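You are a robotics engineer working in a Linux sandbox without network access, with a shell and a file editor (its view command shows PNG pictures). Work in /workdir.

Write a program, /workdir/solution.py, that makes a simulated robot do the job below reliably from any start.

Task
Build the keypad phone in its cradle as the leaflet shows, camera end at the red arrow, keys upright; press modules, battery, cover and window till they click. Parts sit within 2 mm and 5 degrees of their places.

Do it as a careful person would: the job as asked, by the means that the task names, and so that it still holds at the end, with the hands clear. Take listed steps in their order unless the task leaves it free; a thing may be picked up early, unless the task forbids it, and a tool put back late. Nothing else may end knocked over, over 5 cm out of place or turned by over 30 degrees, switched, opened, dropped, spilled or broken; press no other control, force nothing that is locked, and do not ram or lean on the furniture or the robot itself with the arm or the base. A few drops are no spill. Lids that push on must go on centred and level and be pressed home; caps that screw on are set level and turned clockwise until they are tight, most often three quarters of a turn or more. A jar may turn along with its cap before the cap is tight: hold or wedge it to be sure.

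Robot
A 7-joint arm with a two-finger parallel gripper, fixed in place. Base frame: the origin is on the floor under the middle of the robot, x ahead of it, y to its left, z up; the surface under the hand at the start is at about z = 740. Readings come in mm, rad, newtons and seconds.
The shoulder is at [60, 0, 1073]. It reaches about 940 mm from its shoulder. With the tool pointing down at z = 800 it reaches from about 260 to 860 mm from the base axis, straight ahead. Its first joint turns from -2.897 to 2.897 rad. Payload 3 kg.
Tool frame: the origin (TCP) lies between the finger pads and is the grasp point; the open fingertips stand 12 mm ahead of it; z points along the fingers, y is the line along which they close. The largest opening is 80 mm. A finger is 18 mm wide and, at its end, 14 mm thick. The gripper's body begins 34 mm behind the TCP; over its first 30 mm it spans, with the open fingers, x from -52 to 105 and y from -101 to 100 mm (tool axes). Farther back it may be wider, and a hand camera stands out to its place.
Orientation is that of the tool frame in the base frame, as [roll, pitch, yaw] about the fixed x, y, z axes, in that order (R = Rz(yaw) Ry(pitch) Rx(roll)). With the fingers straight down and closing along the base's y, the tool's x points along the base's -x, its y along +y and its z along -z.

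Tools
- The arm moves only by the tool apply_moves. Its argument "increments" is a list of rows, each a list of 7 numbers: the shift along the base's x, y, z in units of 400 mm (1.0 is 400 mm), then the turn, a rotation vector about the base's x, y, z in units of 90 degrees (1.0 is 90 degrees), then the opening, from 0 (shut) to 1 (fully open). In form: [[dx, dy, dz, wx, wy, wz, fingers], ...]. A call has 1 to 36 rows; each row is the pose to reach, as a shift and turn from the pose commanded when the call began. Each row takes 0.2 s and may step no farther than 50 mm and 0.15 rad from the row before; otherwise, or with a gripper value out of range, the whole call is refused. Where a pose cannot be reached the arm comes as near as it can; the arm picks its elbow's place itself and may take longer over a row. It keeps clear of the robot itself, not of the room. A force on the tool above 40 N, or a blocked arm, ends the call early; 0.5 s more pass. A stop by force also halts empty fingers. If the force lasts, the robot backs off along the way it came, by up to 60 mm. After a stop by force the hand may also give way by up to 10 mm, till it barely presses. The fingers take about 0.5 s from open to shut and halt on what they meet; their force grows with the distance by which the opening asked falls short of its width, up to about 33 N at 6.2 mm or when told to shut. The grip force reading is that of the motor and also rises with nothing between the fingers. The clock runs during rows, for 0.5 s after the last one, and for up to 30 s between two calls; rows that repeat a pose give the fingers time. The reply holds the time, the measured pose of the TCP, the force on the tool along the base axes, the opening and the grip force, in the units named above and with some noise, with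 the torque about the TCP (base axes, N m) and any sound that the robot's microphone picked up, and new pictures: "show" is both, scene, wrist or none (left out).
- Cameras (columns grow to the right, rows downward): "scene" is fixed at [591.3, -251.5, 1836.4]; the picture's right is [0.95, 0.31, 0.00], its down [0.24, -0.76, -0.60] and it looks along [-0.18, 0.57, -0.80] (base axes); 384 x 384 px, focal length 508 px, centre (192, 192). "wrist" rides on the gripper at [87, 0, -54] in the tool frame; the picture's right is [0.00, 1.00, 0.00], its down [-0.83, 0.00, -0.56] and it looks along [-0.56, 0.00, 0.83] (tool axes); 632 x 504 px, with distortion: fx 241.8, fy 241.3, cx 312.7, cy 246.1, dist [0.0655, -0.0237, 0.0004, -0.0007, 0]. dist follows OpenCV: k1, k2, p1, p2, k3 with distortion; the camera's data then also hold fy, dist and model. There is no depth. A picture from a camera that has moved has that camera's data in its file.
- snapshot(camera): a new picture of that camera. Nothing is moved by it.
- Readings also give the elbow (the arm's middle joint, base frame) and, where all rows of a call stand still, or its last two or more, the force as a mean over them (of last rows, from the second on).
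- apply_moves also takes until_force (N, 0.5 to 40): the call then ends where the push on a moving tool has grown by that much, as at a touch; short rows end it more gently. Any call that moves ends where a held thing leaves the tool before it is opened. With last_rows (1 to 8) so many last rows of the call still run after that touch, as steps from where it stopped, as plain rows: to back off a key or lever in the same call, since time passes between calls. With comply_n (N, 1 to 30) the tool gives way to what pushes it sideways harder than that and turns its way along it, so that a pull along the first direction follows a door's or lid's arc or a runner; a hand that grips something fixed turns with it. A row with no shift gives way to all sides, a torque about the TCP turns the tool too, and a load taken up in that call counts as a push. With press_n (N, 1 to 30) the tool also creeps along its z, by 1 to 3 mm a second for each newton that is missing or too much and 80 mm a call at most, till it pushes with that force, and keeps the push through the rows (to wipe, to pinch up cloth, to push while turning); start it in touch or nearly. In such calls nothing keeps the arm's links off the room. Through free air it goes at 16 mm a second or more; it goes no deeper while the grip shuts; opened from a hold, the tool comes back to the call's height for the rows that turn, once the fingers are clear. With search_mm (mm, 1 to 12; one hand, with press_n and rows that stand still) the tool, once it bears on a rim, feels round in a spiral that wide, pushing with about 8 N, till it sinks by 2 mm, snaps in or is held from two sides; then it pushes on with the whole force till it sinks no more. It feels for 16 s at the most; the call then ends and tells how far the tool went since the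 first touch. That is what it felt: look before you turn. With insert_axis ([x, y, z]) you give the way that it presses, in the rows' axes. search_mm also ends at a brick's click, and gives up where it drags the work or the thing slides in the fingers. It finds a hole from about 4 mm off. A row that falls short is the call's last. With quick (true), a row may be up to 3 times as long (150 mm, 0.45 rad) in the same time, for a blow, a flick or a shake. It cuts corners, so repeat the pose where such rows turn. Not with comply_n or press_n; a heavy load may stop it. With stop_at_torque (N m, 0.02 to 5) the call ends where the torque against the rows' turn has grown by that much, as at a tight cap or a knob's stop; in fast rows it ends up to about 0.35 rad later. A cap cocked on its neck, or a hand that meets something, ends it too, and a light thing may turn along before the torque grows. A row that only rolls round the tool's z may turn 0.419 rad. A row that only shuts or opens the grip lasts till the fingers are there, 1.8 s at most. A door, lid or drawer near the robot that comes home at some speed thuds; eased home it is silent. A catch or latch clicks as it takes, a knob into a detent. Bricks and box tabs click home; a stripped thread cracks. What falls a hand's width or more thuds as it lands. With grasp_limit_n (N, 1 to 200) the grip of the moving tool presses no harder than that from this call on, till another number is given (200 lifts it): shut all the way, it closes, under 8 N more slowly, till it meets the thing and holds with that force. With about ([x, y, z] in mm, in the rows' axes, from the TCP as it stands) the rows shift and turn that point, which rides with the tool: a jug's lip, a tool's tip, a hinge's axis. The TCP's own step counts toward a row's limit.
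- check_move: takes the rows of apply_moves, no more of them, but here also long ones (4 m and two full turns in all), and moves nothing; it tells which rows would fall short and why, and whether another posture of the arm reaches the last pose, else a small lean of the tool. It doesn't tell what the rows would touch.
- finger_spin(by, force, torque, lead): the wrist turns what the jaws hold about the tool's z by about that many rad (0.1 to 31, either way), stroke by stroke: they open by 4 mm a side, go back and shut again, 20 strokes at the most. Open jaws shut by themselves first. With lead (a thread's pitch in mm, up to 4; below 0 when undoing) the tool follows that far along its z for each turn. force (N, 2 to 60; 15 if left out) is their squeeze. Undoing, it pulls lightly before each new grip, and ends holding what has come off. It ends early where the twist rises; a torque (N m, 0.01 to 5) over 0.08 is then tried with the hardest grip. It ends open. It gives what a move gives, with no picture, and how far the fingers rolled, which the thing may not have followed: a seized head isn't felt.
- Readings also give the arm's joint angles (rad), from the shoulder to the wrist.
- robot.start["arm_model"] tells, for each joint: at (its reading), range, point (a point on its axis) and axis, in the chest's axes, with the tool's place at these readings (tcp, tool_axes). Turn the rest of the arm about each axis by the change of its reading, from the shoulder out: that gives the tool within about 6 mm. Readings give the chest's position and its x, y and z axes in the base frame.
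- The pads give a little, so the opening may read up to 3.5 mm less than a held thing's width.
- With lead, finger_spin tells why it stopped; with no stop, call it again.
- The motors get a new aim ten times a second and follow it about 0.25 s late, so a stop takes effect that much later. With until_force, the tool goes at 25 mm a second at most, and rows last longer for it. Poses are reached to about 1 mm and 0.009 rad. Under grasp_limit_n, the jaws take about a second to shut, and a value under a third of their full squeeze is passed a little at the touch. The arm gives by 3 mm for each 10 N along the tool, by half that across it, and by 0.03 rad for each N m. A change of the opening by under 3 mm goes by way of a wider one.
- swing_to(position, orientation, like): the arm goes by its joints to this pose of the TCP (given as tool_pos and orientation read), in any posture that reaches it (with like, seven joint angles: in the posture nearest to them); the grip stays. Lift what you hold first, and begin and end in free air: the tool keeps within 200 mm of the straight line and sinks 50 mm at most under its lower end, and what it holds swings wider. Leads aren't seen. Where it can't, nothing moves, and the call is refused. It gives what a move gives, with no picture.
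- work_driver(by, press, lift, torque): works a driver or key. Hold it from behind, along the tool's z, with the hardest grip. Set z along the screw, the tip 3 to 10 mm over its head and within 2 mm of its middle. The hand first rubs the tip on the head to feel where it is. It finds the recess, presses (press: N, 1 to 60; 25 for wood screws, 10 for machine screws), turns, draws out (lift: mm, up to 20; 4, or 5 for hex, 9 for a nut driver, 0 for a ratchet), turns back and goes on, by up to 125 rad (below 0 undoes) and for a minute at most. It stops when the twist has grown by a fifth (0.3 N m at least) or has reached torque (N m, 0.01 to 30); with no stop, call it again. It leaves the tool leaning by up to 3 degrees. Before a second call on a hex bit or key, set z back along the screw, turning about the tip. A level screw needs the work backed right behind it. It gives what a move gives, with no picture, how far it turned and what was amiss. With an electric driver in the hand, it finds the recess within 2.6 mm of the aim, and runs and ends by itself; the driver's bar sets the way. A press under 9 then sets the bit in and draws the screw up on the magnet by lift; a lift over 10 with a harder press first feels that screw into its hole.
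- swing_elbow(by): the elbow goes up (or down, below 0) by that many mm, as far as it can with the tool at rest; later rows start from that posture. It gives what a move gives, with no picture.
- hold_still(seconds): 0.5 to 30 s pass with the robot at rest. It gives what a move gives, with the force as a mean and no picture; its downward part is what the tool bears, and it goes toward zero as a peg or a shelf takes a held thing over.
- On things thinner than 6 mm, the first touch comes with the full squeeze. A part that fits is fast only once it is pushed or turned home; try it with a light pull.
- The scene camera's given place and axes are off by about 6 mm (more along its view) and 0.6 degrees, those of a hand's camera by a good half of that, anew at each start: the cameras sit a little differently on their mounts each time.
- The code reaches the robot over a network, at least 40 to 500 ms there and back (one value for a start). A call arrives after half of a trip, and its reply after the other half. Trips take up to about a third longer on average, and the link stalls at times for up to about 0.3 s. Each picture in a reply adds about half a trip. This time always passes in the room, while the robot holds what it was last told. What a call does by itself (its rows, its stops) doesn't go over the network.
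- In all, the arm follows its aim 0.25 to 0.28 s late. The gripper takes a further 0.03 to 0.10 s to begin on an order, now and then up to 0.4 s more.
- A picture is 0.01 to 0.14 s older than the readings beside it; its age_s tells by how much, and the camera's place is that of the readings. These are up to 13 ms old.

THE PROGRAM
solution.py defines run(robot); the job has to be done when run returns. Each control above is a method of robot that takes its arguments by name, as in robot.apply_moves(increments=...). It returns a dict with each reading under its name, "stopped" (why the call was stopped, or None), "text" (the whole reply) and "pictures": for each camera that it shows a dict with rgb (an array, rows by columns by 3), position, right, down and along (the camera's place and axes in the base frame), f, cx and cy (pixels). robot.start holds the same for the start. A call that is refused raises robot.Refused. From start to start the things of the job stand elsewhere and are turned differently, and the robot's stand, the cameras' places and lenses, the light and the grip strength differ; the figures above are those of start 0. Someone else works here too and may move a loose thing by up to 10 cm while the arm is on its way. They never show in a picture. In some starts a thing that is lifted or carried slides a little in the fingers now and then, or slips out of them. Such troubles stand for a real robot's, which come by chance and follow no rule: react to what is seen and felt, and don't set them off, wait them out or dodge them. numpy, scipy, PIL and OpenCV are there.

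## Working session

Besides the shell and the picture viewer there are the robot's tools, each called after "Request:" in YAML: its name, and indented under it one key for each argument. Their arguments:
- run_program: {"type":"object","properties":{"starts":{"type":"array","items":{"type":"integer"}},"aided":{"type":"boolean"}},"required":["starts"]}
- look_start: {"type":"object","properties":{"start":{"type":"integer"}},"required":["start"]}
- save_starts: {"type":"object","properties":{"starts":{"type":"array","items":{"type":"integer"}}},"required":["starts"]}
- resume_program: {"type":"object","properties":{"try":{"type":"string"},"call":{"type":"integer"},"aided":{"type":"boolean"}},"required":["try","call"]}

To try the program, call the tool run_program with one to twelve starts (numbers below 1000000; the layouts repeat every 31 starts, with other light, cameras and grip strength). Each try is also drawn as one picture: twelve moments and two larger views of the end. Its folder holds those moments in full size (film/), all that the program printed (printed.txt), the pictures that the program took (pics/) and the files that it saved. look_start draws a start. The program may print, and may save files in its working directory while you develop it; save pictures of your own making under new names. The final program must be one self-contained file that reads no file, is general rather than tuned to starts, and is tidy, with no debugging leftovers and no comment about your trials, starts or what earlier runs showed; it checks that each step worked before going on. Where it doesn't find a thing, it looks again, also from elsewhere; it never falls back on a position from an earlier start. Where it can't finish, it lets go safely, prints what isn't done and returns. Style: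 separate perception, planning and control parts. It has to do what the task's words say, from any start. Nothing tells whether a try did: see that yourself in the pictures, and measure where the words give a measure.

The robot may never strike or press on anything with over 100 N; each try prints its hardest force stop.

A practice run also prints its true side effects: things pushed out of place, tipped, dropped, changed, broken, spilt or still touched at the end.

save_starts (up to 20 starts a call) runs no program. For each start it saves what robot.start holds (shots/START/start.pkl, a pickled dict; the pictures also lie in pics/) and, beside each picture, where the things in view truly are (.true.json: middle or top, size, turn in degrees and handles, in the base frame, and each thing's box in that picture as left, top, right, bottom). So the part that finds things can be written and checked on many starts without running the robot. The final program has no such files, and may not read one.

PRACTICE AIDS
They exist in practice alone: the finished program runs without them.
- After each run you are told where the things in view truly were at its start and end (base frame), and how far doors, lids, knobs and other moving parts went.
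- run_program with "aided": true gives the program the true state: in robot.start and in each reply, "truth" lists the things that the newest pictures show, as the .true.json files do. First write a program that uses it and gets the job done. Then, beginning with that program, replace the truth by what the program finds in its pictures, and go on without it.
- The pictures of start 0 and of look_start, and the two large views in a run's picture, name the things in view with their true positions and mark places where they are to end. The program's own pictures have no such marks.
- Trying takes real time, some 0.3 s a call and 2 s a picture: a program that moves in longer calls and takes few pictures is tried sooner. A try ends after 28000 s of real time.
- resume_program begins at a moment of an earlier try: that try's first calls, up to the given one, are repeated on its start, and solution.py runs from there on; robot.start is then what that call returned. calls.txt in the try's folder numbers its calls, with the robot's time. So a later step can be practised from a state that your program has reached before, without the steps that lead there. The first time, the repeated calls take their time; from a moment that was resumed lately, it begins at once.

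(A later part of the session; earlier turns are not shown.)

```bash
cd /workdir; ls; wc -l src/*.py; cat build.sh stress.sh
```

```text
build.sh
dev
pics
runs
shots
solution.py
src
start0
stress.sh
view
   140 src/a_geometry.py
   168 src/b_models.py
   212 src/c_perception.py
   283 src/d_search.py
   259 src/e_scene.py
   309 src/f_plan.py
   137 src/g_arm.py
   433 src/h_job.py
  1941 total
cd /workdir; cat src/*.py dev/debug.py dev/trace.py > solution.py; cd /tmp && python -c "
import sys; sys.path.insert(0,'/workdir'); sys.dont_write_bytecode=True; import solution"
cd /workdir; sh build.sh; echo "DROP_RATE,TUMBLE_RATE=$1,$2" >> solution.py; cat dev/stress.py >> solution.py
```

```bash
cd /workdir; cat src/a_geometry.py src/b_models.py
```

```text
"""Assembles the keypad phone in its cradle, in the order of the leaflet.

Parts: geometry helpers, shape models, perception, planning, control, and the job itself.
Lengths are in mm, angles in rad; poses are 4 x 4 matrices in the base frame.
"""
from collections import Counter, defaultdict, namedtuple
from copy import copy
from functools import lru_cache
from itertools import product

import cv2
import numpy as np
from scipy.spatial.transform import Rotation

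# ======================================================================================
# Geometry
# ======================================================================================

UP = np.array([0.0, 0.0, 1.0])
deg = np.radians


def frame(position=(0, 0, 0), turn=(0, 0, 0)):
    """The pose with this position and this rotation (a vector or a matrix)."""
    turn = np.asarray(turn, float)
    pose = np.eye(4)
    pose[:3, :3] = turn if turn.ndim == 2 else cv2.Rodrigues(turn)[0]
    pose[:3, 3] = position
    return pose


def level(position, yaw):
    return frame(position, (0, 0, yaw))


def downward(position, yaw, lean=0.0):
    """A tool pose with the fingers down and the tool's x at this yaw, then leaned about the closing axis."""
    return level(position, yaw) @ frame(turn=(np.pi, 0, 0)) @ frame(turn=(0, lean, 0))


def inverse(pose):
    return frame(-pose[:3, :3].T @ pose[:3, 3], pose[:3, :3].T)


def carry(pose, points):
    return np.asarray(points, float) @ pose[:3, :3].T + pose[:3, 3]


def unit(vectors):
    return vectors / np.maximum(np.linalg.norm(vectors, axis=-1, keepdims=True), 1e-9)


def carry_all(poses, points):
    return points @ poses[:, :3, :3].transpose(0, 2, 1) + poses[:, None, :3, 3]


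def shifted(pose, by):
    return frame(pose[:3, 3] + by, pose[:3, :3])


def raised(pose, by):
    return shifted(pose, by * UP)


def turn_of(matrix):
    return Rotation.from_matrix(matrix[:3, :3]).as_rotvec()


def offset(pose, reference):
    """Shift and turn of a pose from a reference, in the reference's axes."""
    relative = inverse(reference) @ pose
    return np.r_[relative[:3, 3], turn_of(relative)]


def yaw_of(pose):
    return np.arctan2(pose[1, 0], pose[0, 0])


def flattened(pose, height):
    return level((*pose[:2, 3], height), yaw_of(pose))


def squared_up(pose, pivot):
    """The pose, turned about a point of its own so that the most nearly upright of its axes is upright."""
    axis = np.abs(pose[2, :3]).argmax()
    turn = Rotation.align_vectors([UP], [pose[:3, axis] * np.sign(pose[2, axis])])[0].as_matrix()
    return frame(carry(pose, pivot), turn @ pose[:3, :3]) @ frame(-pivot)


def apart(pose, other):
    """The distance between two poses, seen from above."""
    return np.hypot(*(pose - other)[:2, 3])


def tilt_of(pose):
    return np.arccos(np.clip(pose[2, 2], -1, 1))


def wrap(angle):
    return (angle + np.pi) % (2 * np.pi) - np.pi


def heading(angle):
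    return np.array([np.cos(angle), np.sin(angle), 0.0])


def bearing(point):
    return np.arctan2(point[1], point[0])


def interpolate(waypoints, step, turn):
    """Poses along the straight lines between the waypoints, at most `step` and `turn` apart, without the first."""
    poses = []
    for here, there in zip(waypoints, waypoints[1:]):
        shift, spin = there[:3, 3] - here[:3, 3], turn_of(there[:3, :3] @ here[:3, :3].T)
        count = max(1, int(np.ceil(max(np.linalg.norm(shift) / step, np.linalg.norm(spin) / turn))))
        poses += [frame(here[:3, 3] + shift * k, frame(turn=spin * k)[:3, :3] @ here[:3, :3])
                  for k in np.arange(1, count + 1) / count]
    return poses


Box = namedtuple("Box", "pose low high")


def box_corners(box):
    return carry(box.pose, [[x, y, z] for x in (box.low[0], box.high[0])
                            for y in (box.low[1], box.high[1]) for z in (box.low[2], box.high[2])])


def hidden_by(box, eye, points):
    """Which of the points the box hides from the eye."""
    back = inverse(box.pose)
    start = carry(back, eye)
    ray = carry(back, points) - start
    ray = np.where(np.abs(ray) < 1e-9, 1e-9, ray)
    a, b = (np.asarray(box.low) - start) / ray, (np.asarray(box.high) - start) / ray
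    enter, leave = np.minimum(a, b).max(-1), np.maximum(a, b).min(-1)
    return (enter < leave) & (enter < 0.998) & (leave > 0)


# ======================================================================================
# Shape models
# ======================================================================================
# A part's frame lies in the middle of its underside, with y towards the phone's camera end.

WHITE, PALE, STEEL = (1.2, 1.2, 1.2), (1.0, 1.0, 1.0), (0.8, 0.8, 0.82)
SHADE, BLACK, CREAM = (0.5, 0.5, 0.5), (0.25, 0.26, 0.28), (1.1, 1.08, 0.95)
RED, GREEN, BLUE = (0.95, 0.24, 0.23), (0.24, 0.49, 0.3), (0.19, 0.26, 0.5)
ORANGE, YELLOW = (0.92, 0.5, 0.14), (1.05, 0.85, 0.08)

BRIGHT, DARK, ANY = (1, 1, 1), (-1, -1, -1), (0, 0, 0)
REDDER, GREENER, BLUER = (2, -1, -1), (-1, 2, -1), (-1, 0, 1)
WARMER, LESS_RED = (1, 0, -1), (-2, 1, 1)

# A rounded rectangle seen from above.  z: height of its upper edge; step: how far it stands
# above (+) or lies below (-) what is around it; contrast: how its colour differs from that
# (None: no usable edge); colour: relative to the parts boards' grey (None: see-through);
# sides: which of its sides show as edges.
Face = namedtuple("Face", "x y width length radius z step colour contrast sides", defaults=["xy"])


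def outline(face, spacing):
    """Points along the edge of a face, with their outward normals."""
    a, b, r = face.width / 2, face.length / 2, face.radius
    points, normals = [], []
    for nx, ny, half, out in ((1, 0, b, a), (-1, 0, b, a), (0, 1, a, b), (0, -1, a, b)):
        span = half - max(r, 0.7)
        count = int(np.ceil(2 * span / spacing)) if span > 0.2 and "yx"[nx != 0] in face.sides else 0
        for i in range(count):
            along = span * ((2 * i + 1) / count - 1)
            points.append((nx * out + abs(ny) * along, ny * out + abs(nx) * along))
            normals.append((nx, ny))
    arcs = int(r * np.pi / 2 / spacing + 0.5) if r >= 2 else 0
    for i in range(4 * arcs):
        n = heading((i + 0.5) * np.pi / 2 / arcs)[:2]
        points.append(np.sign(n) * (a - r, b - r) + r * n)
        normals.append(n)
    return np.reshape(points, (-1, 2)) + (face.x, face.y), np.reshape(normals, (-1, 2))


class Shape:
    """What a thing looks like: its faces, and the edge points taken from them.

    blocks: the boxes of which it is made, if one is too rough; surround: the usual brightness around it
    and how much that counts; scale: points to the mm with which to search for it; legend: its print;
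    small: whether it may come to lie on its side or back if it falls."""

    def __init__(self, name, size, faces, symmetry=1, blocks=(), surround=(0.85, 0.2), scale=None, legend=(), small=False):
        self.name, self.size, self.faces, self.symmetry = name, np.array(size, float), faces, symmetry
        self.blocks, self.surround, self.legend, self.small = blocks, surround, legend, small
        self.scale = scale or float(np.clip(22 / np.sqrt(size[0] * size[1]), 0.3, 0.8))
        spacing = float(np.clip(max(size) / 40, 1.0, 2.5))
        rows = []
        for face in faces:
            if face.contrast is not None:
                for p, n in zip(*outline(face, spacing)):
                    rows.append([*p, face.z, *n, 0, face.step, *face.contrast])
        rows = np.array(rows, float)
        self.points, self.normals, self.steps = rows[:, :3], rows[:, 3:6], rows[:, 6]
        self.contrasts = unit(rows[:, 7:])
        self.face_z = float(np.median(self.points[:, 2]))

    def box(self, pose, margin=0.0):
        half = self.size[:2] / 2 + margin
        return Box(pose, (*-half, 0.0), (*half, self.size[2]))

    def boxes(self, pose):
        return [Box(pose, *block) for block in self.blocks] or [self.box(pose)]


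@lru_cache(maxsize=40)
def on_dark(shape):
    """The shape as it is searched for on the wood or in the shell, rather than on a parts board."""
    other = copy(shape)
    other.surround = 0.35, shape.surround[1]
    return other


@lru_cache(maxsize=20)
def blanks(shape):
    """The plain boxes that a small part looks like from above when it lies on its side or on its back."""
    width, length, height = shape.size
    sizes = [(width, height, length), (width, length, height)] if shape.small else []
    return [Shape(shape.name, (x, y, z), [Face(0, 0, x, y, 0.5, z, z, shape.faces[0].colour, ANY)], 2) for x, y, z in sizes]


def block(x, y, width, length, top, bottom=0.0):
    return (x - width / 2, y - length / 2, bottom), (x + width / 2, y + length / 2, top)


def pocket(y, width, length):
    return Face(0, y, width + 0.55, length + 0.55, 0, 4.5, -1.8, (0.2, 0.2, 0.22), WARMER)


CRADLE = Shape("cradle", (84, 164, 18), [
    Face(0, 0, 84, 164, 4, 12, 12, CREAM, BRIGHT),
    Face(0, 73, 8, 6, 2, 12, 0, RED, None),
    Face(0, 55.5, 42, 4, 0, 12, 0, (1.0, 0.65, 0.6), None)],
    blocks=[block(0, 0, 84, 164, 11.9),
            *[piece for x in (-1, 1) for y in (-1, 1)
              for piece in (block(31 * x, 57 * y, 5.2, 22, 18), block(24.3 * x, 65.2 * y, 18.6, 5.6, 18))]],
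    surround=(0.5, 1.0))
MAT = Shape("parts board", (220, 300, 5), [Face(0, 0, 220, 300, 8, 5, 5, PALE, BLUER)], symmetry=2)
SHELL = Shape("back shell", (56, 124, 9.5), [
    Face(0, 0, 55.9, 123.9, 7, 9.5, 8, BLUE, BLUER),
    pocket(49, 12, 12), pocket(29, 26, 15), pocket(11, 15, 8), pocket(-21, 34, 46), pocket(-53, 28, 9)],
    blocks=[block(0, 0, 56, 124, 4.4, 1.5),
            *[piece for side in (-1, 1)
              for piece in (block(27 * side, 0, 2, 124, 9.5, 1.5), block(0, 61 * side, 56, 2, 9.5, 1.5),
                            block(20 * side, 53, 2.4, 2.4, 13), block(20 * side, 53, 5, 5, 7.3),
                            block(23 * side, -55, 5, 5, 7.3))]],
    surround=(0.55, 0.2))
CAMERA = Shape("camera", (12, 12, 5), [
    Face(0, 0, 11.7, 11.7, 0.5, 5.3, 5, STEEL, BRIGHT),
    Face(0, 0, 8, 8, 0, 5.55, 0, ORANGE, WARMER)], symmetry=4, small=True)
PORT = Shape("charging port", (28, 9, 5), [
    Face(0, 0, 27.8, 8.9, 0.5, 4.9, 5, RED, ANY),
    Face(0, 0, 9, 9, 0, 5.3, 0, PALE, LESS_RED, "x")], symmetry=2, small=True)
SPEAKER = Shape("loudspeaker", (26, 15, 5), [
    Face(0, 0, 25.8, 14.85, 2, 5.2, 5, BLACK, ANY),
    Face(0, 0, 20.2, 10.7, 3.5, 5.45, 0, (0.72, 0.72, 0.74), BRIGHT)], symmetry=2, small=True)
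MOTOR = Shape("vibration motor", (15, 8, 5), [
    Face(0, 0, 14.75, 7.9, 1, 5.1, 5, YELLOW, ANY),
    Face(0, 0, 11, 4.4, 1, 5.2, 0, (0.9, 0.9, 0.9), BLUER)], symmetry=2, small=True)
BATTERY = Shape("battery", (34, 46, 5), [
    Face(0, 0, 34, 46, 0.5, 5.6, 5, WHITE, ANY),
    Face(0, 20, 34, 6, 0, 5.7, 0, BLACK, DARK),
    *[Face(x, 20.6, 3.3, 4.1, 0, 5.7, 0, (1.1, 0.8, 0.3), WARMER) for x in (-6, 0, 6)],
    Face(0, -14, 23, 7, 0, 5, 0, (0.75, 0.75, 0.75), None)])
BOARD = Shape("main board", (51, 119, 4.2), [
    Face(0, 0, 50.8, 118.6, 4, 2.2, 1.5, GREEN, None),
    Face(0, -25.4, 49.4, 65.6, 1.5, 4.2, 2, WHITE, BRIGHT),
    Face(0, -25.4, 46.6, 62.8, 0, 4.2, -2, GREEN, DARK),
    Face(0, 28.4, 45.2, 39.2, 1, 3.8, 1.6, STEEL, BRIGHT),
    Face(0, 28.4, 42.8, 36.8, 0, 3.8, -1.6, GREEN, DARK),
    *[Face(x, y, 5, 5, 2.5, 2.4, 0, PALE, None) for x in (-14, 0, 14) for y in (-2, -17, -28, -39, -50)]])
DISPLAY = Shape("display", (42, 36, 6), [
    Face(0, 0, 41.8, 35.8, 0.5, 5.9, 6, PALE, ANY),
    Face(0, 0, 38, 32, 0, 6.15, 0, BLACK, DARK)], symmetry=2)
EARPIECE = Shape("earpiece", (16, 6, 5), [
    Face(0, 0, 16, 6, 1, 5.4, 5, (1.0, 0.42, 0.14), ANY),
    Face(0, 0, 10.9, 2.8, 1, 5.65, 0, BLACK, BLUER)], symmetry=2, small=True)
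CALL_KEYS = Shape("call keypad", (46, 16, 9), [
    Face(0, 0, 44, 16, 1, 8, 8, BLACK, None),
    Face(-14, 0, 13, 13.8, 2, 8.85, 0, (0.3, 0.75, 0.38), GREENER),
    Face(0, 0, 13, 13.8, 2, 8.85, 0, (0.9, 0.9, 0.92), BRIGHT),
    Face(14, 0, 13, 13.8, 2, 8.85, 0, RED, REDDER)])
KEYS = [(x, y) for y in (16.5, 5.5, -5.5, -16.5) for x in (-14, 0, 14)]
NUMBER_KEYS = Shape("number keypad", (46, 45, 9), [
    Face(0, 0, 42, 44, 1, 8, 8, BLACK, None),
    *[Face(x, y, 12.9, 9.8, 2, 9, 0, (1.1, 1.1, 1.1), BRIGHT) for x, y in KEYS]],
    scale=0.8, legend=[((x, y + (2.3 if sign == "*" else 0.3)), sign) for (x, y), sign in zip(KEYS, "123456789*0+")])
COVER = Shape("front cover", (56, 124, 9), [
    Face(0, 0, 56, 124, 7, 8.9, 8.9, (0.9, 0.92, 0.98), ANY),
    Face(0, 28.5, 38.6, 32.8, 0, 8.9, -1.5, SHADE, DARK),
    Face(0, 28.5, 31, 25, 0, 0, 0, None, None),
    Face(0, -25.2, 43.2, 62.5, 0, 8.9, -1.5, SHADE, DARK),
    Face(0, -25.2, 36, 55, 0, 0, 0, None, None),
    Face(0, 53.5, 12, 2.4, 1, 8.9, 0, BLACK, DARK)],
    blocks=[block(0, -59.2, 56, 5.6, 8.8, 7.5), block(0, 9.1, 56, 6, 8.8, 7.5), block(0, 53.45, 56, 17.1, 8.8, 7.5),
            *[piece for side in (-1, 1)
              for piece in (block(24.8 * side, 0, 6.4, 124, 8.8, 7.5), block(23.65 * side, 28.5, 8.7, 33, 8.8, 7.5))]],
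    surround=(0.72, 0.3), scale=0.4)
WINDOW = Shape("screen window", (44, 38, 2), [
    Face(0, 0, 43.9, 37.9, 1, 2.1, 2, (0.18, 0.19, 0.2), DARK),
    Face(0, 0, 38.1, 32.2, 0, 2.2, 0, None, BRIGHT)], symmetry=2, surround=(0.8, 0.7))
```

```bash
cd /workdir; cat src/c_perception.py src/d_search.py
```

```text
# ======================================================================================
# Perception
# ======================================================================================

# Where the hand camera is said to sit in the tool frame; its true seat is calibrated at each start.
CAMERA_SEAT = frame((86.6, 0, -53.65), [[0, -0.82688, -0.56238], [1, 0, 0], [0, -0.56238, 0.82688]])
TIP = 12.0                  # the fingertips stand this far ahead of the TCP
FINGER_WIDTH, FINGER_THICKNESS = 18.0, 14.0


def finger_boxes(tool, gap, margin=0.0):
    """The two fingertips and the shanks behind them."""
    boxes = []
    for side in (0, np.pi):
        pose = tool @ level((0, 0, 0), side)
        half, inner = FINGER_WIDTH / 2 + margin, gap / 2
        boxes.append(Box(pose, (-half, inner - margin, -7), (half, inner + FINGER_THICKNESS + margin, TIP + margin)))
        boxes.append(Box(pose, (-half - 2, inner + 5, -22), (half + 2, inner + 25, -5)))
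        boxes.append(Box(pose, (-half - 3, inner + 12, -40), (half + 3, inner + 29, -22)))
    return boxes


class Mount:
    """How the hand camera sits off its given place, and the colour of the light."""

    def __init__(self):
        self.error = np.eye(4)
        self.tint = np.ones(3)


class View:
    """A picture of the hand camera with all that is needed to project into it."""

    def __init__(self, picture, gap, mount):
        self.rgb, self.gap, self.mount = picture["rgb"], gap, mount
        self.fine = self.rgb.astype(np.uint16) * 256
        self.white = float(np.percentile(self.rgb[:320:4, ::4, 1], 75))
        axes = np.column_stack([picture[k] for k in ("right", "down", "along")])
        self.given = frame(picture["position"], Rotation.from_matrix(axes).as_matrix())
        self.tool = self.given @ inverse(CAMERA_SEAT)
        self.focal = np.array([picture["f"], picture.get("fy", picture["f"])])
        self.centre = np.array([picture["cx"], picture["cy"]])
        self.distortion = picture.get("dist", np.zeros(5))
        self.blockers = finger_boxes(self.tool, gap, 0.7) + [Box(self.tool, (-55, -105, -64), (45, 105, -35))]

    @property
    def camera(self):
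        return self.given @ self.mount.error

    def project(self, points):
        p = carry(inverse(self.camera), points)
        depth = np.maximum(p[..., 2], 1e-3)
        x, y = np.clip(p[..., 0] / depth, -1.6, 1.6), np.clip(p[..., 1] / depth, -1.3, 1.3)
        k1, k2, p1, p2, k3 = self.distortion
        r2 = x * x + y * y
        k = 1 + r2 * (k1 + r2 * (k2 + r2 * k3))
        bent = np.stack([x * k + 2 * p1 * x * y + p2 * (r2 + 2 * x * x),
                         y * k + p1 * (r2 + 2 * y * y) + 2 * p2 * x * y], -1)
        return bent * self.focal + self.centre

    def sees(self, points, blockers=()):
        pixels = self.project(points)
        rows, columns = self.rgb.shape[:2]
        seen = ((pixels > 3) & (pixels < (columns - 4, rows - 45))).all(-1)
        eye = self.camera[:3, 3]
        for box in [*self.blockers, *blockers]:
            seen &= ~hidden_by(box, eye, points)
        return seen

    def faces(self, pose):
        """Whether the camera looks onto the upper side of something at this pose, and not just along it."""
        ray = self.camera[:3, 3] - pose[:3, 3]
        return ray @ pose[:3, 2] > 0.3 * np.linalg.norm(ray)

    def sample(self, pixels, blur=0.0):
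        """White-balanced colours at these pixels (an array of rows by columns by 2)."""
        pixels = pixels.astype(np.float32)
        image = cv2.GaussianBlur(self.fine, (0, 0), min(blur, 6)) if blur > 0.4 else self.fine
        colours = cv2.remap(image, pixels[..., 0], pixels[..., 1], cv2.INTER_CUBIC, borderMode=cv2.BORDER_REPLICATE)
        return colours / (256 * self.mount.tint).astype(np.float32)


# A thing whose pose is being fitted.  prior and spread: where it is expected, and how surely
# (shifts and turns in its own axes).
class Body:
    def __init__(self, shape, pose, spread, prior=None):
        self.shape, self.pose = shape, pose
        self.prior = pose if prior is None else prior
        self.spread = np.array(spread, float)
        self.match = self.rating = 0.0


FLAT = (10, 10, 0.002, 2e-5, 2e-5, 0.3)
LYING = (10, 10, 6, 0.02, 0.02, 0.3)
LOOSE = (10, 10, 6, 0.15, 0.15, 0.3)
STEADY = (3, 3, 0.5, 0.03, 0.03, 0.1)
Edges = namedtuple("Edges", "index points across target weight expected response")


def find_edges(view, body, reach, blockers=()):
    """Looks up to `reach` pixels to either side of each of the body's visible edge points."""
    shape, pose = body.shape, body.pose
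    eye = carry(inverse(pose), view.camera[:3, 3])
    wall_seen = np.sum((eye - shape.points) * shape.normals, 1) * shape.steps > 0
    foot = shape.points - np.abs(shape.steps)[:, None] * UP - 0.2 * (shape.steps < 0)[:, None] * shape.normals
    tangent = np.cross(UP, shape.normals)
    top_px = view.project(carry(pose, shape.points))
    along = view.project(carry(pose, shape.points + 0.1 * tangent)) - top_px
    along /= np.maximum(np.linalg.norm(along, axis=1), 1e-9)[:, None]
    across = np.c_[along[:, 1], -along[:, 0]]
    outward = view.project(carry(pose, shape.points + 0.1 * shape.normals)) - top_px
    across *= np.sign(np.sum(across * outward, 1))[:, None]
    wall_px = np.abs(np.sum((view.project(carry(pose, foot)) - top_px) * across, 1))

    # A coloured wall ends at its foot; a grey one gives two edges, of use only where they coincide.
    by_hue = (np.abs(shape.contrasts.sum(1)) < 0.1) & shape.contrasts.any(1)
    points = np.where((wall_seen & by_hue)[:, None], foot, shape.points)
    slim = wall_seen & ~by_hue & (wall_px < 0.8)
    points = np.where(slim[:, None], (foot + shape.points) / 2, points)
    usable = (~wall_seen | by_hue | slim) & view.faces(pose)
    just_outside = points + 0.3 * (shape.steps > 0)[:, None] * shape.normals
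    usable &= view.sees(carry(pose, just_outside), [*blockers, *(Box(pose, *block) for block in shape.blocks)])
    index = np.flatnonzero(usable)
    points, across, along = points[index], across[index], along[index]
    if not len(index):
        return Edges(index, points, across, np.zeros(0), np.zeros(0), 0, None)

    pixels = view.project(carry(pose, points))
    steps = np.arange(-reach - 1, reach + 1.01, 0.25)
    line = pixels[:, None] + steps[None, :, None] * across[:, None]
    profile = view.sample(np.concatenate([line - along[:, None], line, line + along[:, None]]))
    profile = profile.reshape(3, len(index), -1, 3).mean(0)
    fall = (profile[:, :-6] - profile[:, 6:]) / (profile.mean((1, 2))[:, None, None] + 40)
    contrasts = shape.contrasts[index]
    response = np.where(contrasts.any(1)[:, None], np.einsum("nsc,nc->ns", fall, contrasts),
                        np.linalg.norm(fall, axis=2))
    middle, places = response[:, 1:-1], steps[4:-4]
    peaks = (middle >= response[:, :-2]) & (middle > response[:, 2:]) & (middle > 0.035)
    rating = np.where(peaks, middle * np.exp(-0.5 * (places / (0.6 * reach)) ** 2), 0)
    best, rows = rating.argmax(1), np.arange(len(index))
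    before, peak, after = (response[rows, best + k] for k in range(3))
    place = places[best] + 0.125 * (before - after) / np.minimum(before - 2 * peak + after, -1e-9)
    weight = np.where(peaks[rows, best], np.minimum(peak / 0.2, 1) ** 2, 0)
    target = np.sum(pixels * across, 1) + np.where(weight > 0, place, 0)
    return Edges(index, points, across, target, weight, len(index), middle)


def edge_errors(view, body, edges):
    """Distances in pixels from the model's edges to those found, and how they change with each point's place."""
    world = carry(body.pose, edges.points)
    moved = view.project(world[None] + 0.01 * np.vstack([np.zeros(3), np.eye(3)])[:, None])
    values = np.sum(moved * edges.across, 2)
    return values[0] - edges.target, (values[1:] - values[0]).T / 0.01, world


def vote(body, views, shift, turn, blockers=()):
    """Moves the body by up to `shift` (x, y, z) and `turn` to where most of its edges find a strong response."""
    lever = np.hypot(*body.shape.size[:2]) / 2
    limits = np.array([*shift, turn * lever])
    axes = [np.linspace(-limit, limit, 2 * int(min(np.ceil(limit / 0.5), 8)) + 1) for limit in limits]
    trials = np.stack(np.meshgrid(*axes), -1).reshape(-1, 4).astype(np.float32)
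    score = np.zeros(len(trials))
    for view in views:
        reach = np.ceil(np.linalg.norm(limits) * view.focal[0] / np.linalg.norm(view.camera[:3, 3] - body.pose[:3, 3]))
        edges = find_edges(view, body, reach + 1, blockers)
        if edges.expected:
            _, slope, world = edge_errors(view, body, edges)
            swing = np.cross(world - body.pose[:3, 3], slope) @ body.pose[:3, 2] / lever
            middle = edges.response.shape[1] // 2
            strength = np.sqrt(np.clip(edges.response, 0, 0.5))
            for rates, profile in zip(np.c_[slope @ body.pose[:3, :3], swing], strength):
                score += profile[np.clip(4 * trials @ rates + middle + 0.5, 0, 2 * middle).astype(int)]
    best = trials[np.argmax(score - 1e-3 * np.linalg.norm(trials, axis=1))]
    body.pose = body.pose @ level(best[:3], best[3] / lever)
    return body


def fit(bodies, views, reaches=(5, 3, 2, 1.5), blockers=(), calibrate=False):
    """Moves the bodies (and, to calibrate, the camera on its mount) till their edges lie on those in the views."""
    mount, size = views[0].mount, 6 * len(bodies) + 6
    mount_spread = np.array([6, 6, 10, 0.012, 0.012, 0.012]) if calibrate else np.full(6, 1e-9)
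    for reach in reaches:
        found = [(i, view, find_edges(view, body, reach, blockers)) for i, body in enumerate(bodies) for view in views]
        found = [item for item in found if item[2].expected]
        for _ in range(3):
            normal, gradient = np.zeros((size, size)), np.zeros(size)
            for i, view, edges in found:
                body, camera = bodies[i], view.camera
                error, slope, world = edge_errors(view, body, edges)
                jacobian = np.hstack([
                    slope @ body.pose[:3, :3], np.cross(world - body.pose[:3, 3], slope) @ body.pose[:3, :3],
                    -slope @ camera[:3, :3], -np.cross(world - camera[:3, 3], slope) @ camera[:3, :3]])
                weight = edges.weight / (1 + (error / (0.25 * reach)) ** 2) / 0.7 ** 2
                slots = np.r_[6 * i:6 * i + 6, size - 6:size]
                normal[np.ix_(slots, slots)] += jacobian.T @ (weight[:, None] * jacobian)
                gradient[slots] += jacobian.T @ (weight * error)
            spread = np.concatenate([body.spread for body in bodies] + [mount_spread])
            drift = np.concatenate([offset(body.pose, body.prior) for body in bodies]
                                   + [offset(mount.error, np.eye(4)) * calibrate])
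            step = -np.linalg.solve(normal + np.diag(spread ** -2.0), gradient + drift / spread ** 2)
            for i, body in enumerate(bodies):
                body.pose = body.pose @ frame(step[6 * i:6 * i + 3], step[6 * i + 3:6 * i + 6])
            if calibrate:
                mount.error = mount.error @ frame(step[-6:-3], step[-3:])
    for i, body in enumerate(bodies):
        mine = [(view, edges) for k, view, edges in found if k == i]
        hits = sum(np.sum((np.abs(edge_errors(view, body, edges)[0]) < 0.7) & (edges.weight > 0))
                   for view, edges in mine)
        body.match = hits / max(sum(edges.expected for _, edges in mine), 0.15 * len(body.shape.points))
    return bodies


def grid_points(pose, half_width, half_length, scale):
    """A raster of points in the pose's xy plane, `scale` to the mm; columns run along x and rows along y."""
    x, y = (np.arange(-int(half * scale), int(half * scale) + 1) / scale for half in (half_width, half_length))
    return pose[:3, 3] + x[None, :, None] * pose[:3, 0] + y[:, None, None] * pose[:3, 1]


def tones(colours, dark):
    """Brightness and two hues, on a log scale so that the strength of the light only shifts the first."""
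    r, g, b = np.moveaxis(np.log(np.maximum(colours, 0) + dark), -1, 0)
    return np.array([(r + g + b) / 3, 0.9 * (r - b), 1.2 * (g - (r + b) / 2)], np.float32)


def top_view(view, points, scale):
    """The tones that a view shows on a raster of points, and which of the points it sees."""
    distance = np.linalg.norm(points[len(points) // 2, points.shape[1] // 2] - view.camera[:3, 3])
    colours = view.sample(view.project(points), blur=0.6 * view.focal[0] / distance / scale)
    seen = view.sees(points[::3, ::3]).repeat(3, 0).repeat(3, 1)[:len(points), :points.shape[1]]
    return tones(colours, 0.07 * view.white), seen


@lru_cache(maxsize=100)
def painting(shape, scale):
    """The shape's colours from above, and how much brightness and hue count at each point."""
    half = shape.size[:2] / 2 + max(3.5, 1.5 / scale)
    points = grid_points(np.eye(4), *(half + 1 / scale), 4 * scale)[..., :2]
    layers = np.zeros((*points.shape[:2], 5), np.float32)
    layers[..., :3], layers[..., 3] = shape.surround[0], shape.surround[1] * (np.abs(points) < half).all(-1)
    for face in shape.faces:
        beyond = np.abs(points - (face.x, face.y)) - (face.width / 2, face.length / 2) + face.radius
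        inside = np.linalg.norm(np.maximum(beyond, 0), axis=-1) <= face.radius
        layers[inside] = (*face.colour, 1, 1) if face.colour else (0.9, 0.9, 0.9, 0.2, 0)
    for (x, y), letter in shape.legend:
        ink = np.zeros(layers.shape[:2], np.uint8)
        font = cv2.FONT_HERSHEY_SIMPLEX, scale
        width, height = cv2.getTextSize(letter, *font, 1)[0]
        corner = (np.array([x, y]) - points[0, 0]) * 4 * scale - (width / 2, height / 2)
        cv2.putText(ink, letter, corner.round().astype(int).tolist(), *font, 1, round(3 * scale), bottomLeftOrigin=True)
        layers[ink > 0, :3] = BLACK
    return cv2.GaussianBlur(layers, (0, 0), 3)


def template(shape, yaw, scale):
    """The painting turned by yaw: its tones, and the weights of brightness and hue."""
    layers, turn = painting(shape, scale), level((0, 0, 0), yaw)[:2, :2]
    middle = (np.array(layers.shape[1::-1]) - 1) / 2
    half = (np.abs(turn) @ middle / 4).astype(int)
    layers = cv2.warpAffine(layers, np.c_[turn / 4, half - turn @ middle / 4], tuple((2 * half + 1).tolist()))
    look, light, hue = tones(layers[..., :3], 0.1), layers[..., 3].copy(), layers[..., 4].copy()
    look[0] -= np.average(look[0], weights=light)
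    return look, light, hue


def slide(image, kernel):
    sums = cv2.matchTemplate(image, kernel, cv2.TM_CCORR)
    return np.pad(sums, [(n // 2, n // 2) for n in kernel.shape])


def search(view, shape, centre, radius, yaws=None, scale=None, count=3, slope=(0, 0, 0)):
    """The best places for a shape within the radius of the centre, as (score, pose); it lies level or at the slope.

    The score is 1 for a perfect likeness and 0 where bare ground explains the picture as well."""
    scale = scale or shape.scale
    if yaws is None:
        steps = int(np.clip(max(shape.size) * scale, 16, 48)) // 4 * 4
        yaws = np.arange(steps // shape.symmetry) * 2 * np.pi / steps
    plane = frame(centre + shape.face_z * UP, slope)
    ray = plane[:3, 3] - view.camera[:3, 3]
    margin = np.hypot(*shape.size[:2]) / 2 + 5 / scale + 5
    reach = radius * np.linalg.norm(ray) / max(-ray @ plane[:3, 2], 0.4 * np.linalg.norm(ray)) + margin
    points = grid_points(plane, reach, reach, scale)
    points -= (points[..., 2:] - plane[2, 3]) * ray / ray[2]
    (bright, *hues), seen = top_view(view, points, scale)
    if not seen.any():
        return []
    bright = np.where(seen, bright - np.median(bright[seen]), np.float32(0))
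    vivid = sum(hue * hue for hue in hues)
    best, turned = np.zeros(seen.shape, np.float32), np.zeros(seen.shape)
    for yaw in yaws:
        look, light, inside = template(shape, yaw, scale)
        ring = np.clip(light - inside, 0, 0.2)
        ground = [slide(hue, ring) / ring.sum() for hue in hues]
        energy = (slide(bright * bright, light) - slide(bright, light) ** 2 / light.sum() + np.sum(light * look[0] ** 2)
                  + slide(vivid, inside + ring) - ring.sum() * sum(g * g for g in ground) + np.sum(inside * look[1:] ** 2))
        shared = slide(bright, light * look[0]) + sum(slide(hue, inside * own) for hue, own in zip(hues, look[1:]))
        explained = sum(g * (slide(hue, inside) + np.sum(inside * own) - g * inside.sum())
                        for g, hue, own in zip(ground, hues, look[1:]))
        score = 1 - (energy - 2 * shared) / (energy - 2 * np.maximum(explained, 0))
        turned[score > best] = yaw
        best = np.maximum(best, score)
    best[~seen | (np.linalg.norm(points[..., :2] - centre[:2], axis=-1) > radius)] = 0
    if not best.any():
        return []
    cells = np.argwhere((best > 0.5 * best.max()) & (best == cv2.dilate(best, np.ones((7, 7)))))
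    cells = sorted(map(tuple, cells), key=lambda cell: -best[cell])[:count]
    return [(float(best[cell]), frame(points[cell], slope) @ level(-shape.face_z * UP, turned[cell])) for cell in cells]


def search_anywhere(view, shape, *where, **how):
    """Like search, for light and for dark ground."""
    found = search(view, shape, *where, **how) + search(view, on_dark(shape), *where, **how)
    return sorted(found, key=lambda guess: -guess[0])


def right_way_round(views, shape, pose):
    """How well the views agree with what tells the shape's two ends apart, from -1 to 1."""
    look, _, weight = template(shape, 0.0, shape.scale)
    model = (look - look[:, ::-1, ::-1]) * weight * weight[::-1, ::-1]
    half = (np.array(weight.shape[::-1]) // 2 + 0.5) / shape.scale
    points = grid_points(pose @ frame(shape.face_z * UP), *half, shape.scale)
    shared, size = 0.0, 1e-9
    for view in (view for view in views if view.faces(pose)):
        picture, seen = top_view(view, points, shape.scale)
        both = seen & seen[::-1, ::-1]
        shared += np.sum((picture - picture[:, ::-1, ::-1]) * model * both)
        size += np.sum(model ** 2 * both)
    return float(np.clip(shared / size, -1, 1))


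def slid_pose(shape, held, before, after):
    """The pose in the tool frame of a held part, from how its upper face has moved since an earlier view."""
    solid = painting(shape, shape.scale)[..., 4] > 0.5
    face = (np.argwhere(solid)[:, ::-1] - np.array(solid.shape[::-1]) // 2) / (4 * shape.scale)
    face = np.c_[face, np.full(len(face), shape.face_z)]
    face = face[before.sees(carry(before.tool @ held, face))]
    face = face[np.random.default_rng(0).permutation(len(face))[:1000]]
    if len(face) < 20:
        return held
    lever, pivot = max(shape.size) / 2, frame((0, 0, TIP - 2))
    shifts = np.linspace(-7.5, 7.5, 51)
    poses = [held] + [pivot @ frame((along, 0, 0), (0, swing / lever, 0)) @ inverse(pivot) @ held
                      for along, swing in product(shifts, shifts[1::2] if lever > 20 else [0])]
    pixels = before.project(carry_all(before.tool @ np.array(poses), face))
    change = (tones(after.sample(pixels, 0.6), 0.07 * after.white)
              - tones(before.sample(pixels[:1], 0.6), 0.07 * before.white))
    # The light falls differently once the hand has turned, so an even rise across the face doesn't count.
    change[0] -= change[0] @ np.linalg.pinv(face).T @ face.T
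    change[1:] -= np.median(change[1:], axis=2, keepdims=True) / 2
    costs = np.minimum(np.linalg.norm(change, axis=0), 0.5).mean(1)
    return poses[costs.argmin()] if costs.min() < 0.88 * costs[0] else held


def candidates(view, shape, centre, radius, spread, count=5):
    """Places where the view may show the shape, each fitted to the edges there and rated from 0 to 1."""
    bodies = []
    for _, pose in search(view, shape, centre, radius, count=count):
        yaws = yaw_of(pose) + np.linspace(-1, 1, 5) * min(0.2, 3 / shape.scale / max(shape.size))
        for score, pose in search(view, shape, pose[:3, 3], 2 / shape.scale, yaws, 1.6 * shape.scale, count=1):
            body, = fit([Body(shape, pose, spread)], [view], (3, 2, 1.5))
            body.rating = np.sqrt(score * body.match)
            bodies.append(body)
    return sorted(bodies, key=lambda body: -body.rating)


SLOPES = [deg(tilt) * heading(2 * np.pi * k / count) for tilt, count in ((28, 6), (52, 10)) for k in range(count)]


def guesses(view, shape, centre, radius):
    """Rough poses in which the view may show a part that has fallen: level, leaning or tumbled; as (score, pose)."""
    rises = [np.linalg.norm(slope) * shape.size[0] for slope in SLOPES]
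    leaning = [(score * np.sqrt(pose[2, 2]), pose) for slope, rise in zip(SLOPES, rises) if rise < 45
               for score, pose in search(view, shape, centre + 0.3 * rise * UP, radius, count=1, slope=slope)]
    plain = [found for blank in blanks(shape) for found in search_anywhere(view, blank, centre, radius, count=1)]
    return search_anywhere(view, shape, centre, radius, count=2) + sorted(leaning, key=lambda guess: -guess[0])[:4] + plain


def grouped(found, shape):
    """The poses of the guesses in groups that lie at one place, the likeliest first."""
    groups = []
    for _, pose in sorted(found, key=lambda guess: -guess[0]):
        group = next((group for group in groups if apart(group[0], pose) < 6 + max(shape.size) / 4), None)
        if group:
            group.append(pose)
        else:
            groups.append([pose])
    return groups


def blurred(view, near, by):
    """The white-balanced picture, blurred by so many mm at the distance of a point."""
    pixels = by * view.focal[0] / np.linalg.norm(view.camera[:3, 3] - near)
    return cv2.GaussianBlur(view.rgb / view.mount.tint.astype(np.float32), (0, 0), pixels)


def colours_at(picture, pixels):
    return cv2.remap(picture, pixels.astype(np.float32), None, cv2.INTER_LINEAR, borderMode=cv2.BORDER_REPLICATE)


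def edginess(views, shape, near, width):
    """A function that rates many poses at once, by the contrast over `width` to either side of the shape's edges."""
    some = np.random.default_rng(0).permutation(len(shape.points))[:200]
    points, normals, contrasts = shape.points[some], shape.normals[some], shape.contrasts[some].astype(np.float32)
    pairs, signed = np.vstack([points - width * normals, points + width * normals]), contrasts.any(1)
    rays = [view.camera[:3, 3] - near for view in views]
    pictures = [blurred(view, near, 0.7 * width) for view in views]

    def rate(poses):
        total = 0
        for view, ray, picture in zip(views, rays, pictures):
            inner, outer = np.split(colours_at(picture, view.project(carry_all(poses, pairs))), 2, 1)
            fall = (inner - outer) / ((inner + outer).mean(-1, keepdims=True) / 2 + 40)
            response = np.where(signed, np.sum(fall * contrasts, -1), np.linalg.norm(fall, axis=-1))
            total = total + (np.tanh(response / 0.3) @ np.where(signed, 1, 0.4)) * (poses[:, :3, 2] @ ray > 0)
        return total
    return rate


@lru_cache(maxsize=10)
def skin(shape):
    """A small part as a box about its middle: points on its plain faces and on the mark that it has on top, with
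    their normals and colours; and points on its edges with the sum of the normals of the two faces that meet there."""
    half, (body, mark) = shape.size / 2, shape.faces
    points = np.stack(np.meshgrid(*(np.linspace(-h, h, int(2.2 * np.sqrt(h)) + 3) for h in half)), -1).reshape(-1, 3)
    normals = np.sign(points) * (np.abs(points) > half - 1e-6)
    on_face, on_edge = (np.abs(normals).sum(1) == count for count in (1, 2))
    on_face &= (np.abs(points[:, :2]) > (mark.width / 2 + 0.7, mark.length / 2 + 0.7)).any(1) | (points[:, 2] < 0)
    marked = np.array([(x * mark.width, y * mark.length, half[2]) for x in (-0.35, -0.12, 0.12, 0.35) for y in (-0.2, 0.2)])
    patches = (points[on_face], normals[on_face], body.colour), (marked, np.tile(UP, (len(marked), 1)), mark.colour)
    return patches, points[on_edge], normals[on_edge]


def likeness(colours, model, normals):
    """How like the model's colour each of the colours is, if the light is even across each face of a box."""
    together = np.float32(normals @ normals.T > 0.5)
    gain = colours @ model / np.dot(model, model) @ (together / together.sum(0))
    shaded = np.clip(gain, 0.15, 2.2)[..., None] * model
    error = np.linalg.norm(colours - shaded, axis=-1) / (np.linalg.norm(shaded, axis=-1) + 0.3)
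    return np.exp(-(error / 0.2) ** 2)


def solidity(views, shape, near, width, relief):
    """A function that rates many poses of a tumbled small part at once, from 0 to 1: by its colours on the faces that
    each view would show, by the contrast over `width` to either side of its outline, and by whether it rests on something."""
    patches, edges, corners = skin(shape)
    unmarked = 0.4 if shape is CAMERA else 0.85     # many things look like plain steel
    pictures = [blurred(view, near, 0.3 * width) / view.white for view in views]

    def rate(poses):
        poses = poses @ frame(shape.size[2] / 2 * UP)
        alike, shown, distinct = np.zeros((2, len(poses))), np.full((2, len(poses)), 1e-9), 0
        for view, picture in zip(views, pictures):
            rays = unit(np.einsum("pi,pij->pj", view.camera[:3, 3] - poses[:, :3, 3], poses[:, :3, :3]))
            for k, (points, normals, colour) in enumerate(patches):
                weights = np.maximum(rays @ normals.T - 0.15, 0)
                colours = colours_at(picture, view.project(carry_all(poses, points)))
                alike[k] += np.mean(weights * likeness(colours, colour, normals), 1)
                shown[k] += weights.mean(1)
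            across = np.cross(1 - np.abs(corners), rays[:, None])
            across = width * unit(across * np.sum(across * corners, -1, keepdims=True))
            inner, outer = (colours_at(picture, view.project(carry_all(poses, edges + side * across))) for side in (-1, 1))
            contrast = np.linalg.norm(inner - outer, axis=-1) / ((inner + outer).mean(-1) / 2 + 0.2)
            distinct += np.average(np.tanh(contrast / 0.4), 1, np.sum(corners * rays[:, None] > 0, -1) == 1)
        outline_points = carry_all(poses, edges)
        gap = np.quantile(outline_points[..., 2] - relief.at(outline_points), 0.1, axis=1)
        mark = (alike[1] + 0.2 * unmarked) / (shown[1] + 0.2)
        return (alike[0] / shown[0] * np.sqrt(mark * distinct / len(views))
                * (0.7 + 0.3 * np.exp(-(gap / 4) ** 2)) * (poses[:, 2, 2] < 0.7))
    return rate


def climb(rate, pose, pivot, spread, rounds=6, brood=100):
    """(rating, pose) at the best that a swarm of poses finds, drawn each round like the best of the round before."""
    chance, centre = np.random.default_rng(0), carry(pose, pivot)
    mean, scatter = np.zeros(6), np.diag(np.square(spread))
    for _ in range(rounds):
        steps = np.vstack([mean, chance.multivariate_normal(mean, scatter, brood - 1, method="cholesky")])
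        poses = np.tile(pose, (brood, 1, 1))
        poses[:, :3, :3] = Rotation.from_rotvec(steps[:, 3:]).as_matrix() @ pose[:3, :3]
        poses[:, :3, 3] = centre + steps[:, :3] - poses[:, :3, :3] @ pivot
        ratings = rate(poses)
        best = steps[np.argsort(-ratings)[:brood // 8]]
        scatter = 0.2 * scatter + 0.8 * (best - mean).T @ (best - mean) / len(best)
        mean = best.mean(0)
    return ratings.max(), poses[ratings.argmax()]


def pinpoint(shape, poses, views):
    """The body that best explains the edges in views from several sides, starting from rough poses."""
    near, pivot, spread = poses[0][:3, 3], shape.face_z * UP, np.array([2, 2, 7, 0.2, 0.2, 0.1])
    rough, fine = (edginess(views, shape, near, width) for width in (2, 0.8))
    best = sorted((climb(rough, pose, pivot, spread) for pose in poses), key=lambda found: -found[0])[:6]
    starts = [climb(fine, pose, pivot, spread / 2.5)[1] for _, pose in best] + [pose for pose in poses if tilt_of(pose) < 0.01]
    bodies = [Body(shape, pose, (5, 5, 5, 0.3, 0.3, 0.3)) for pose in starts]
    return max((fit([body], views, (3, 2, 1.5, 1.5))[0] for body in bodies), key=lambda body: body.match)
```

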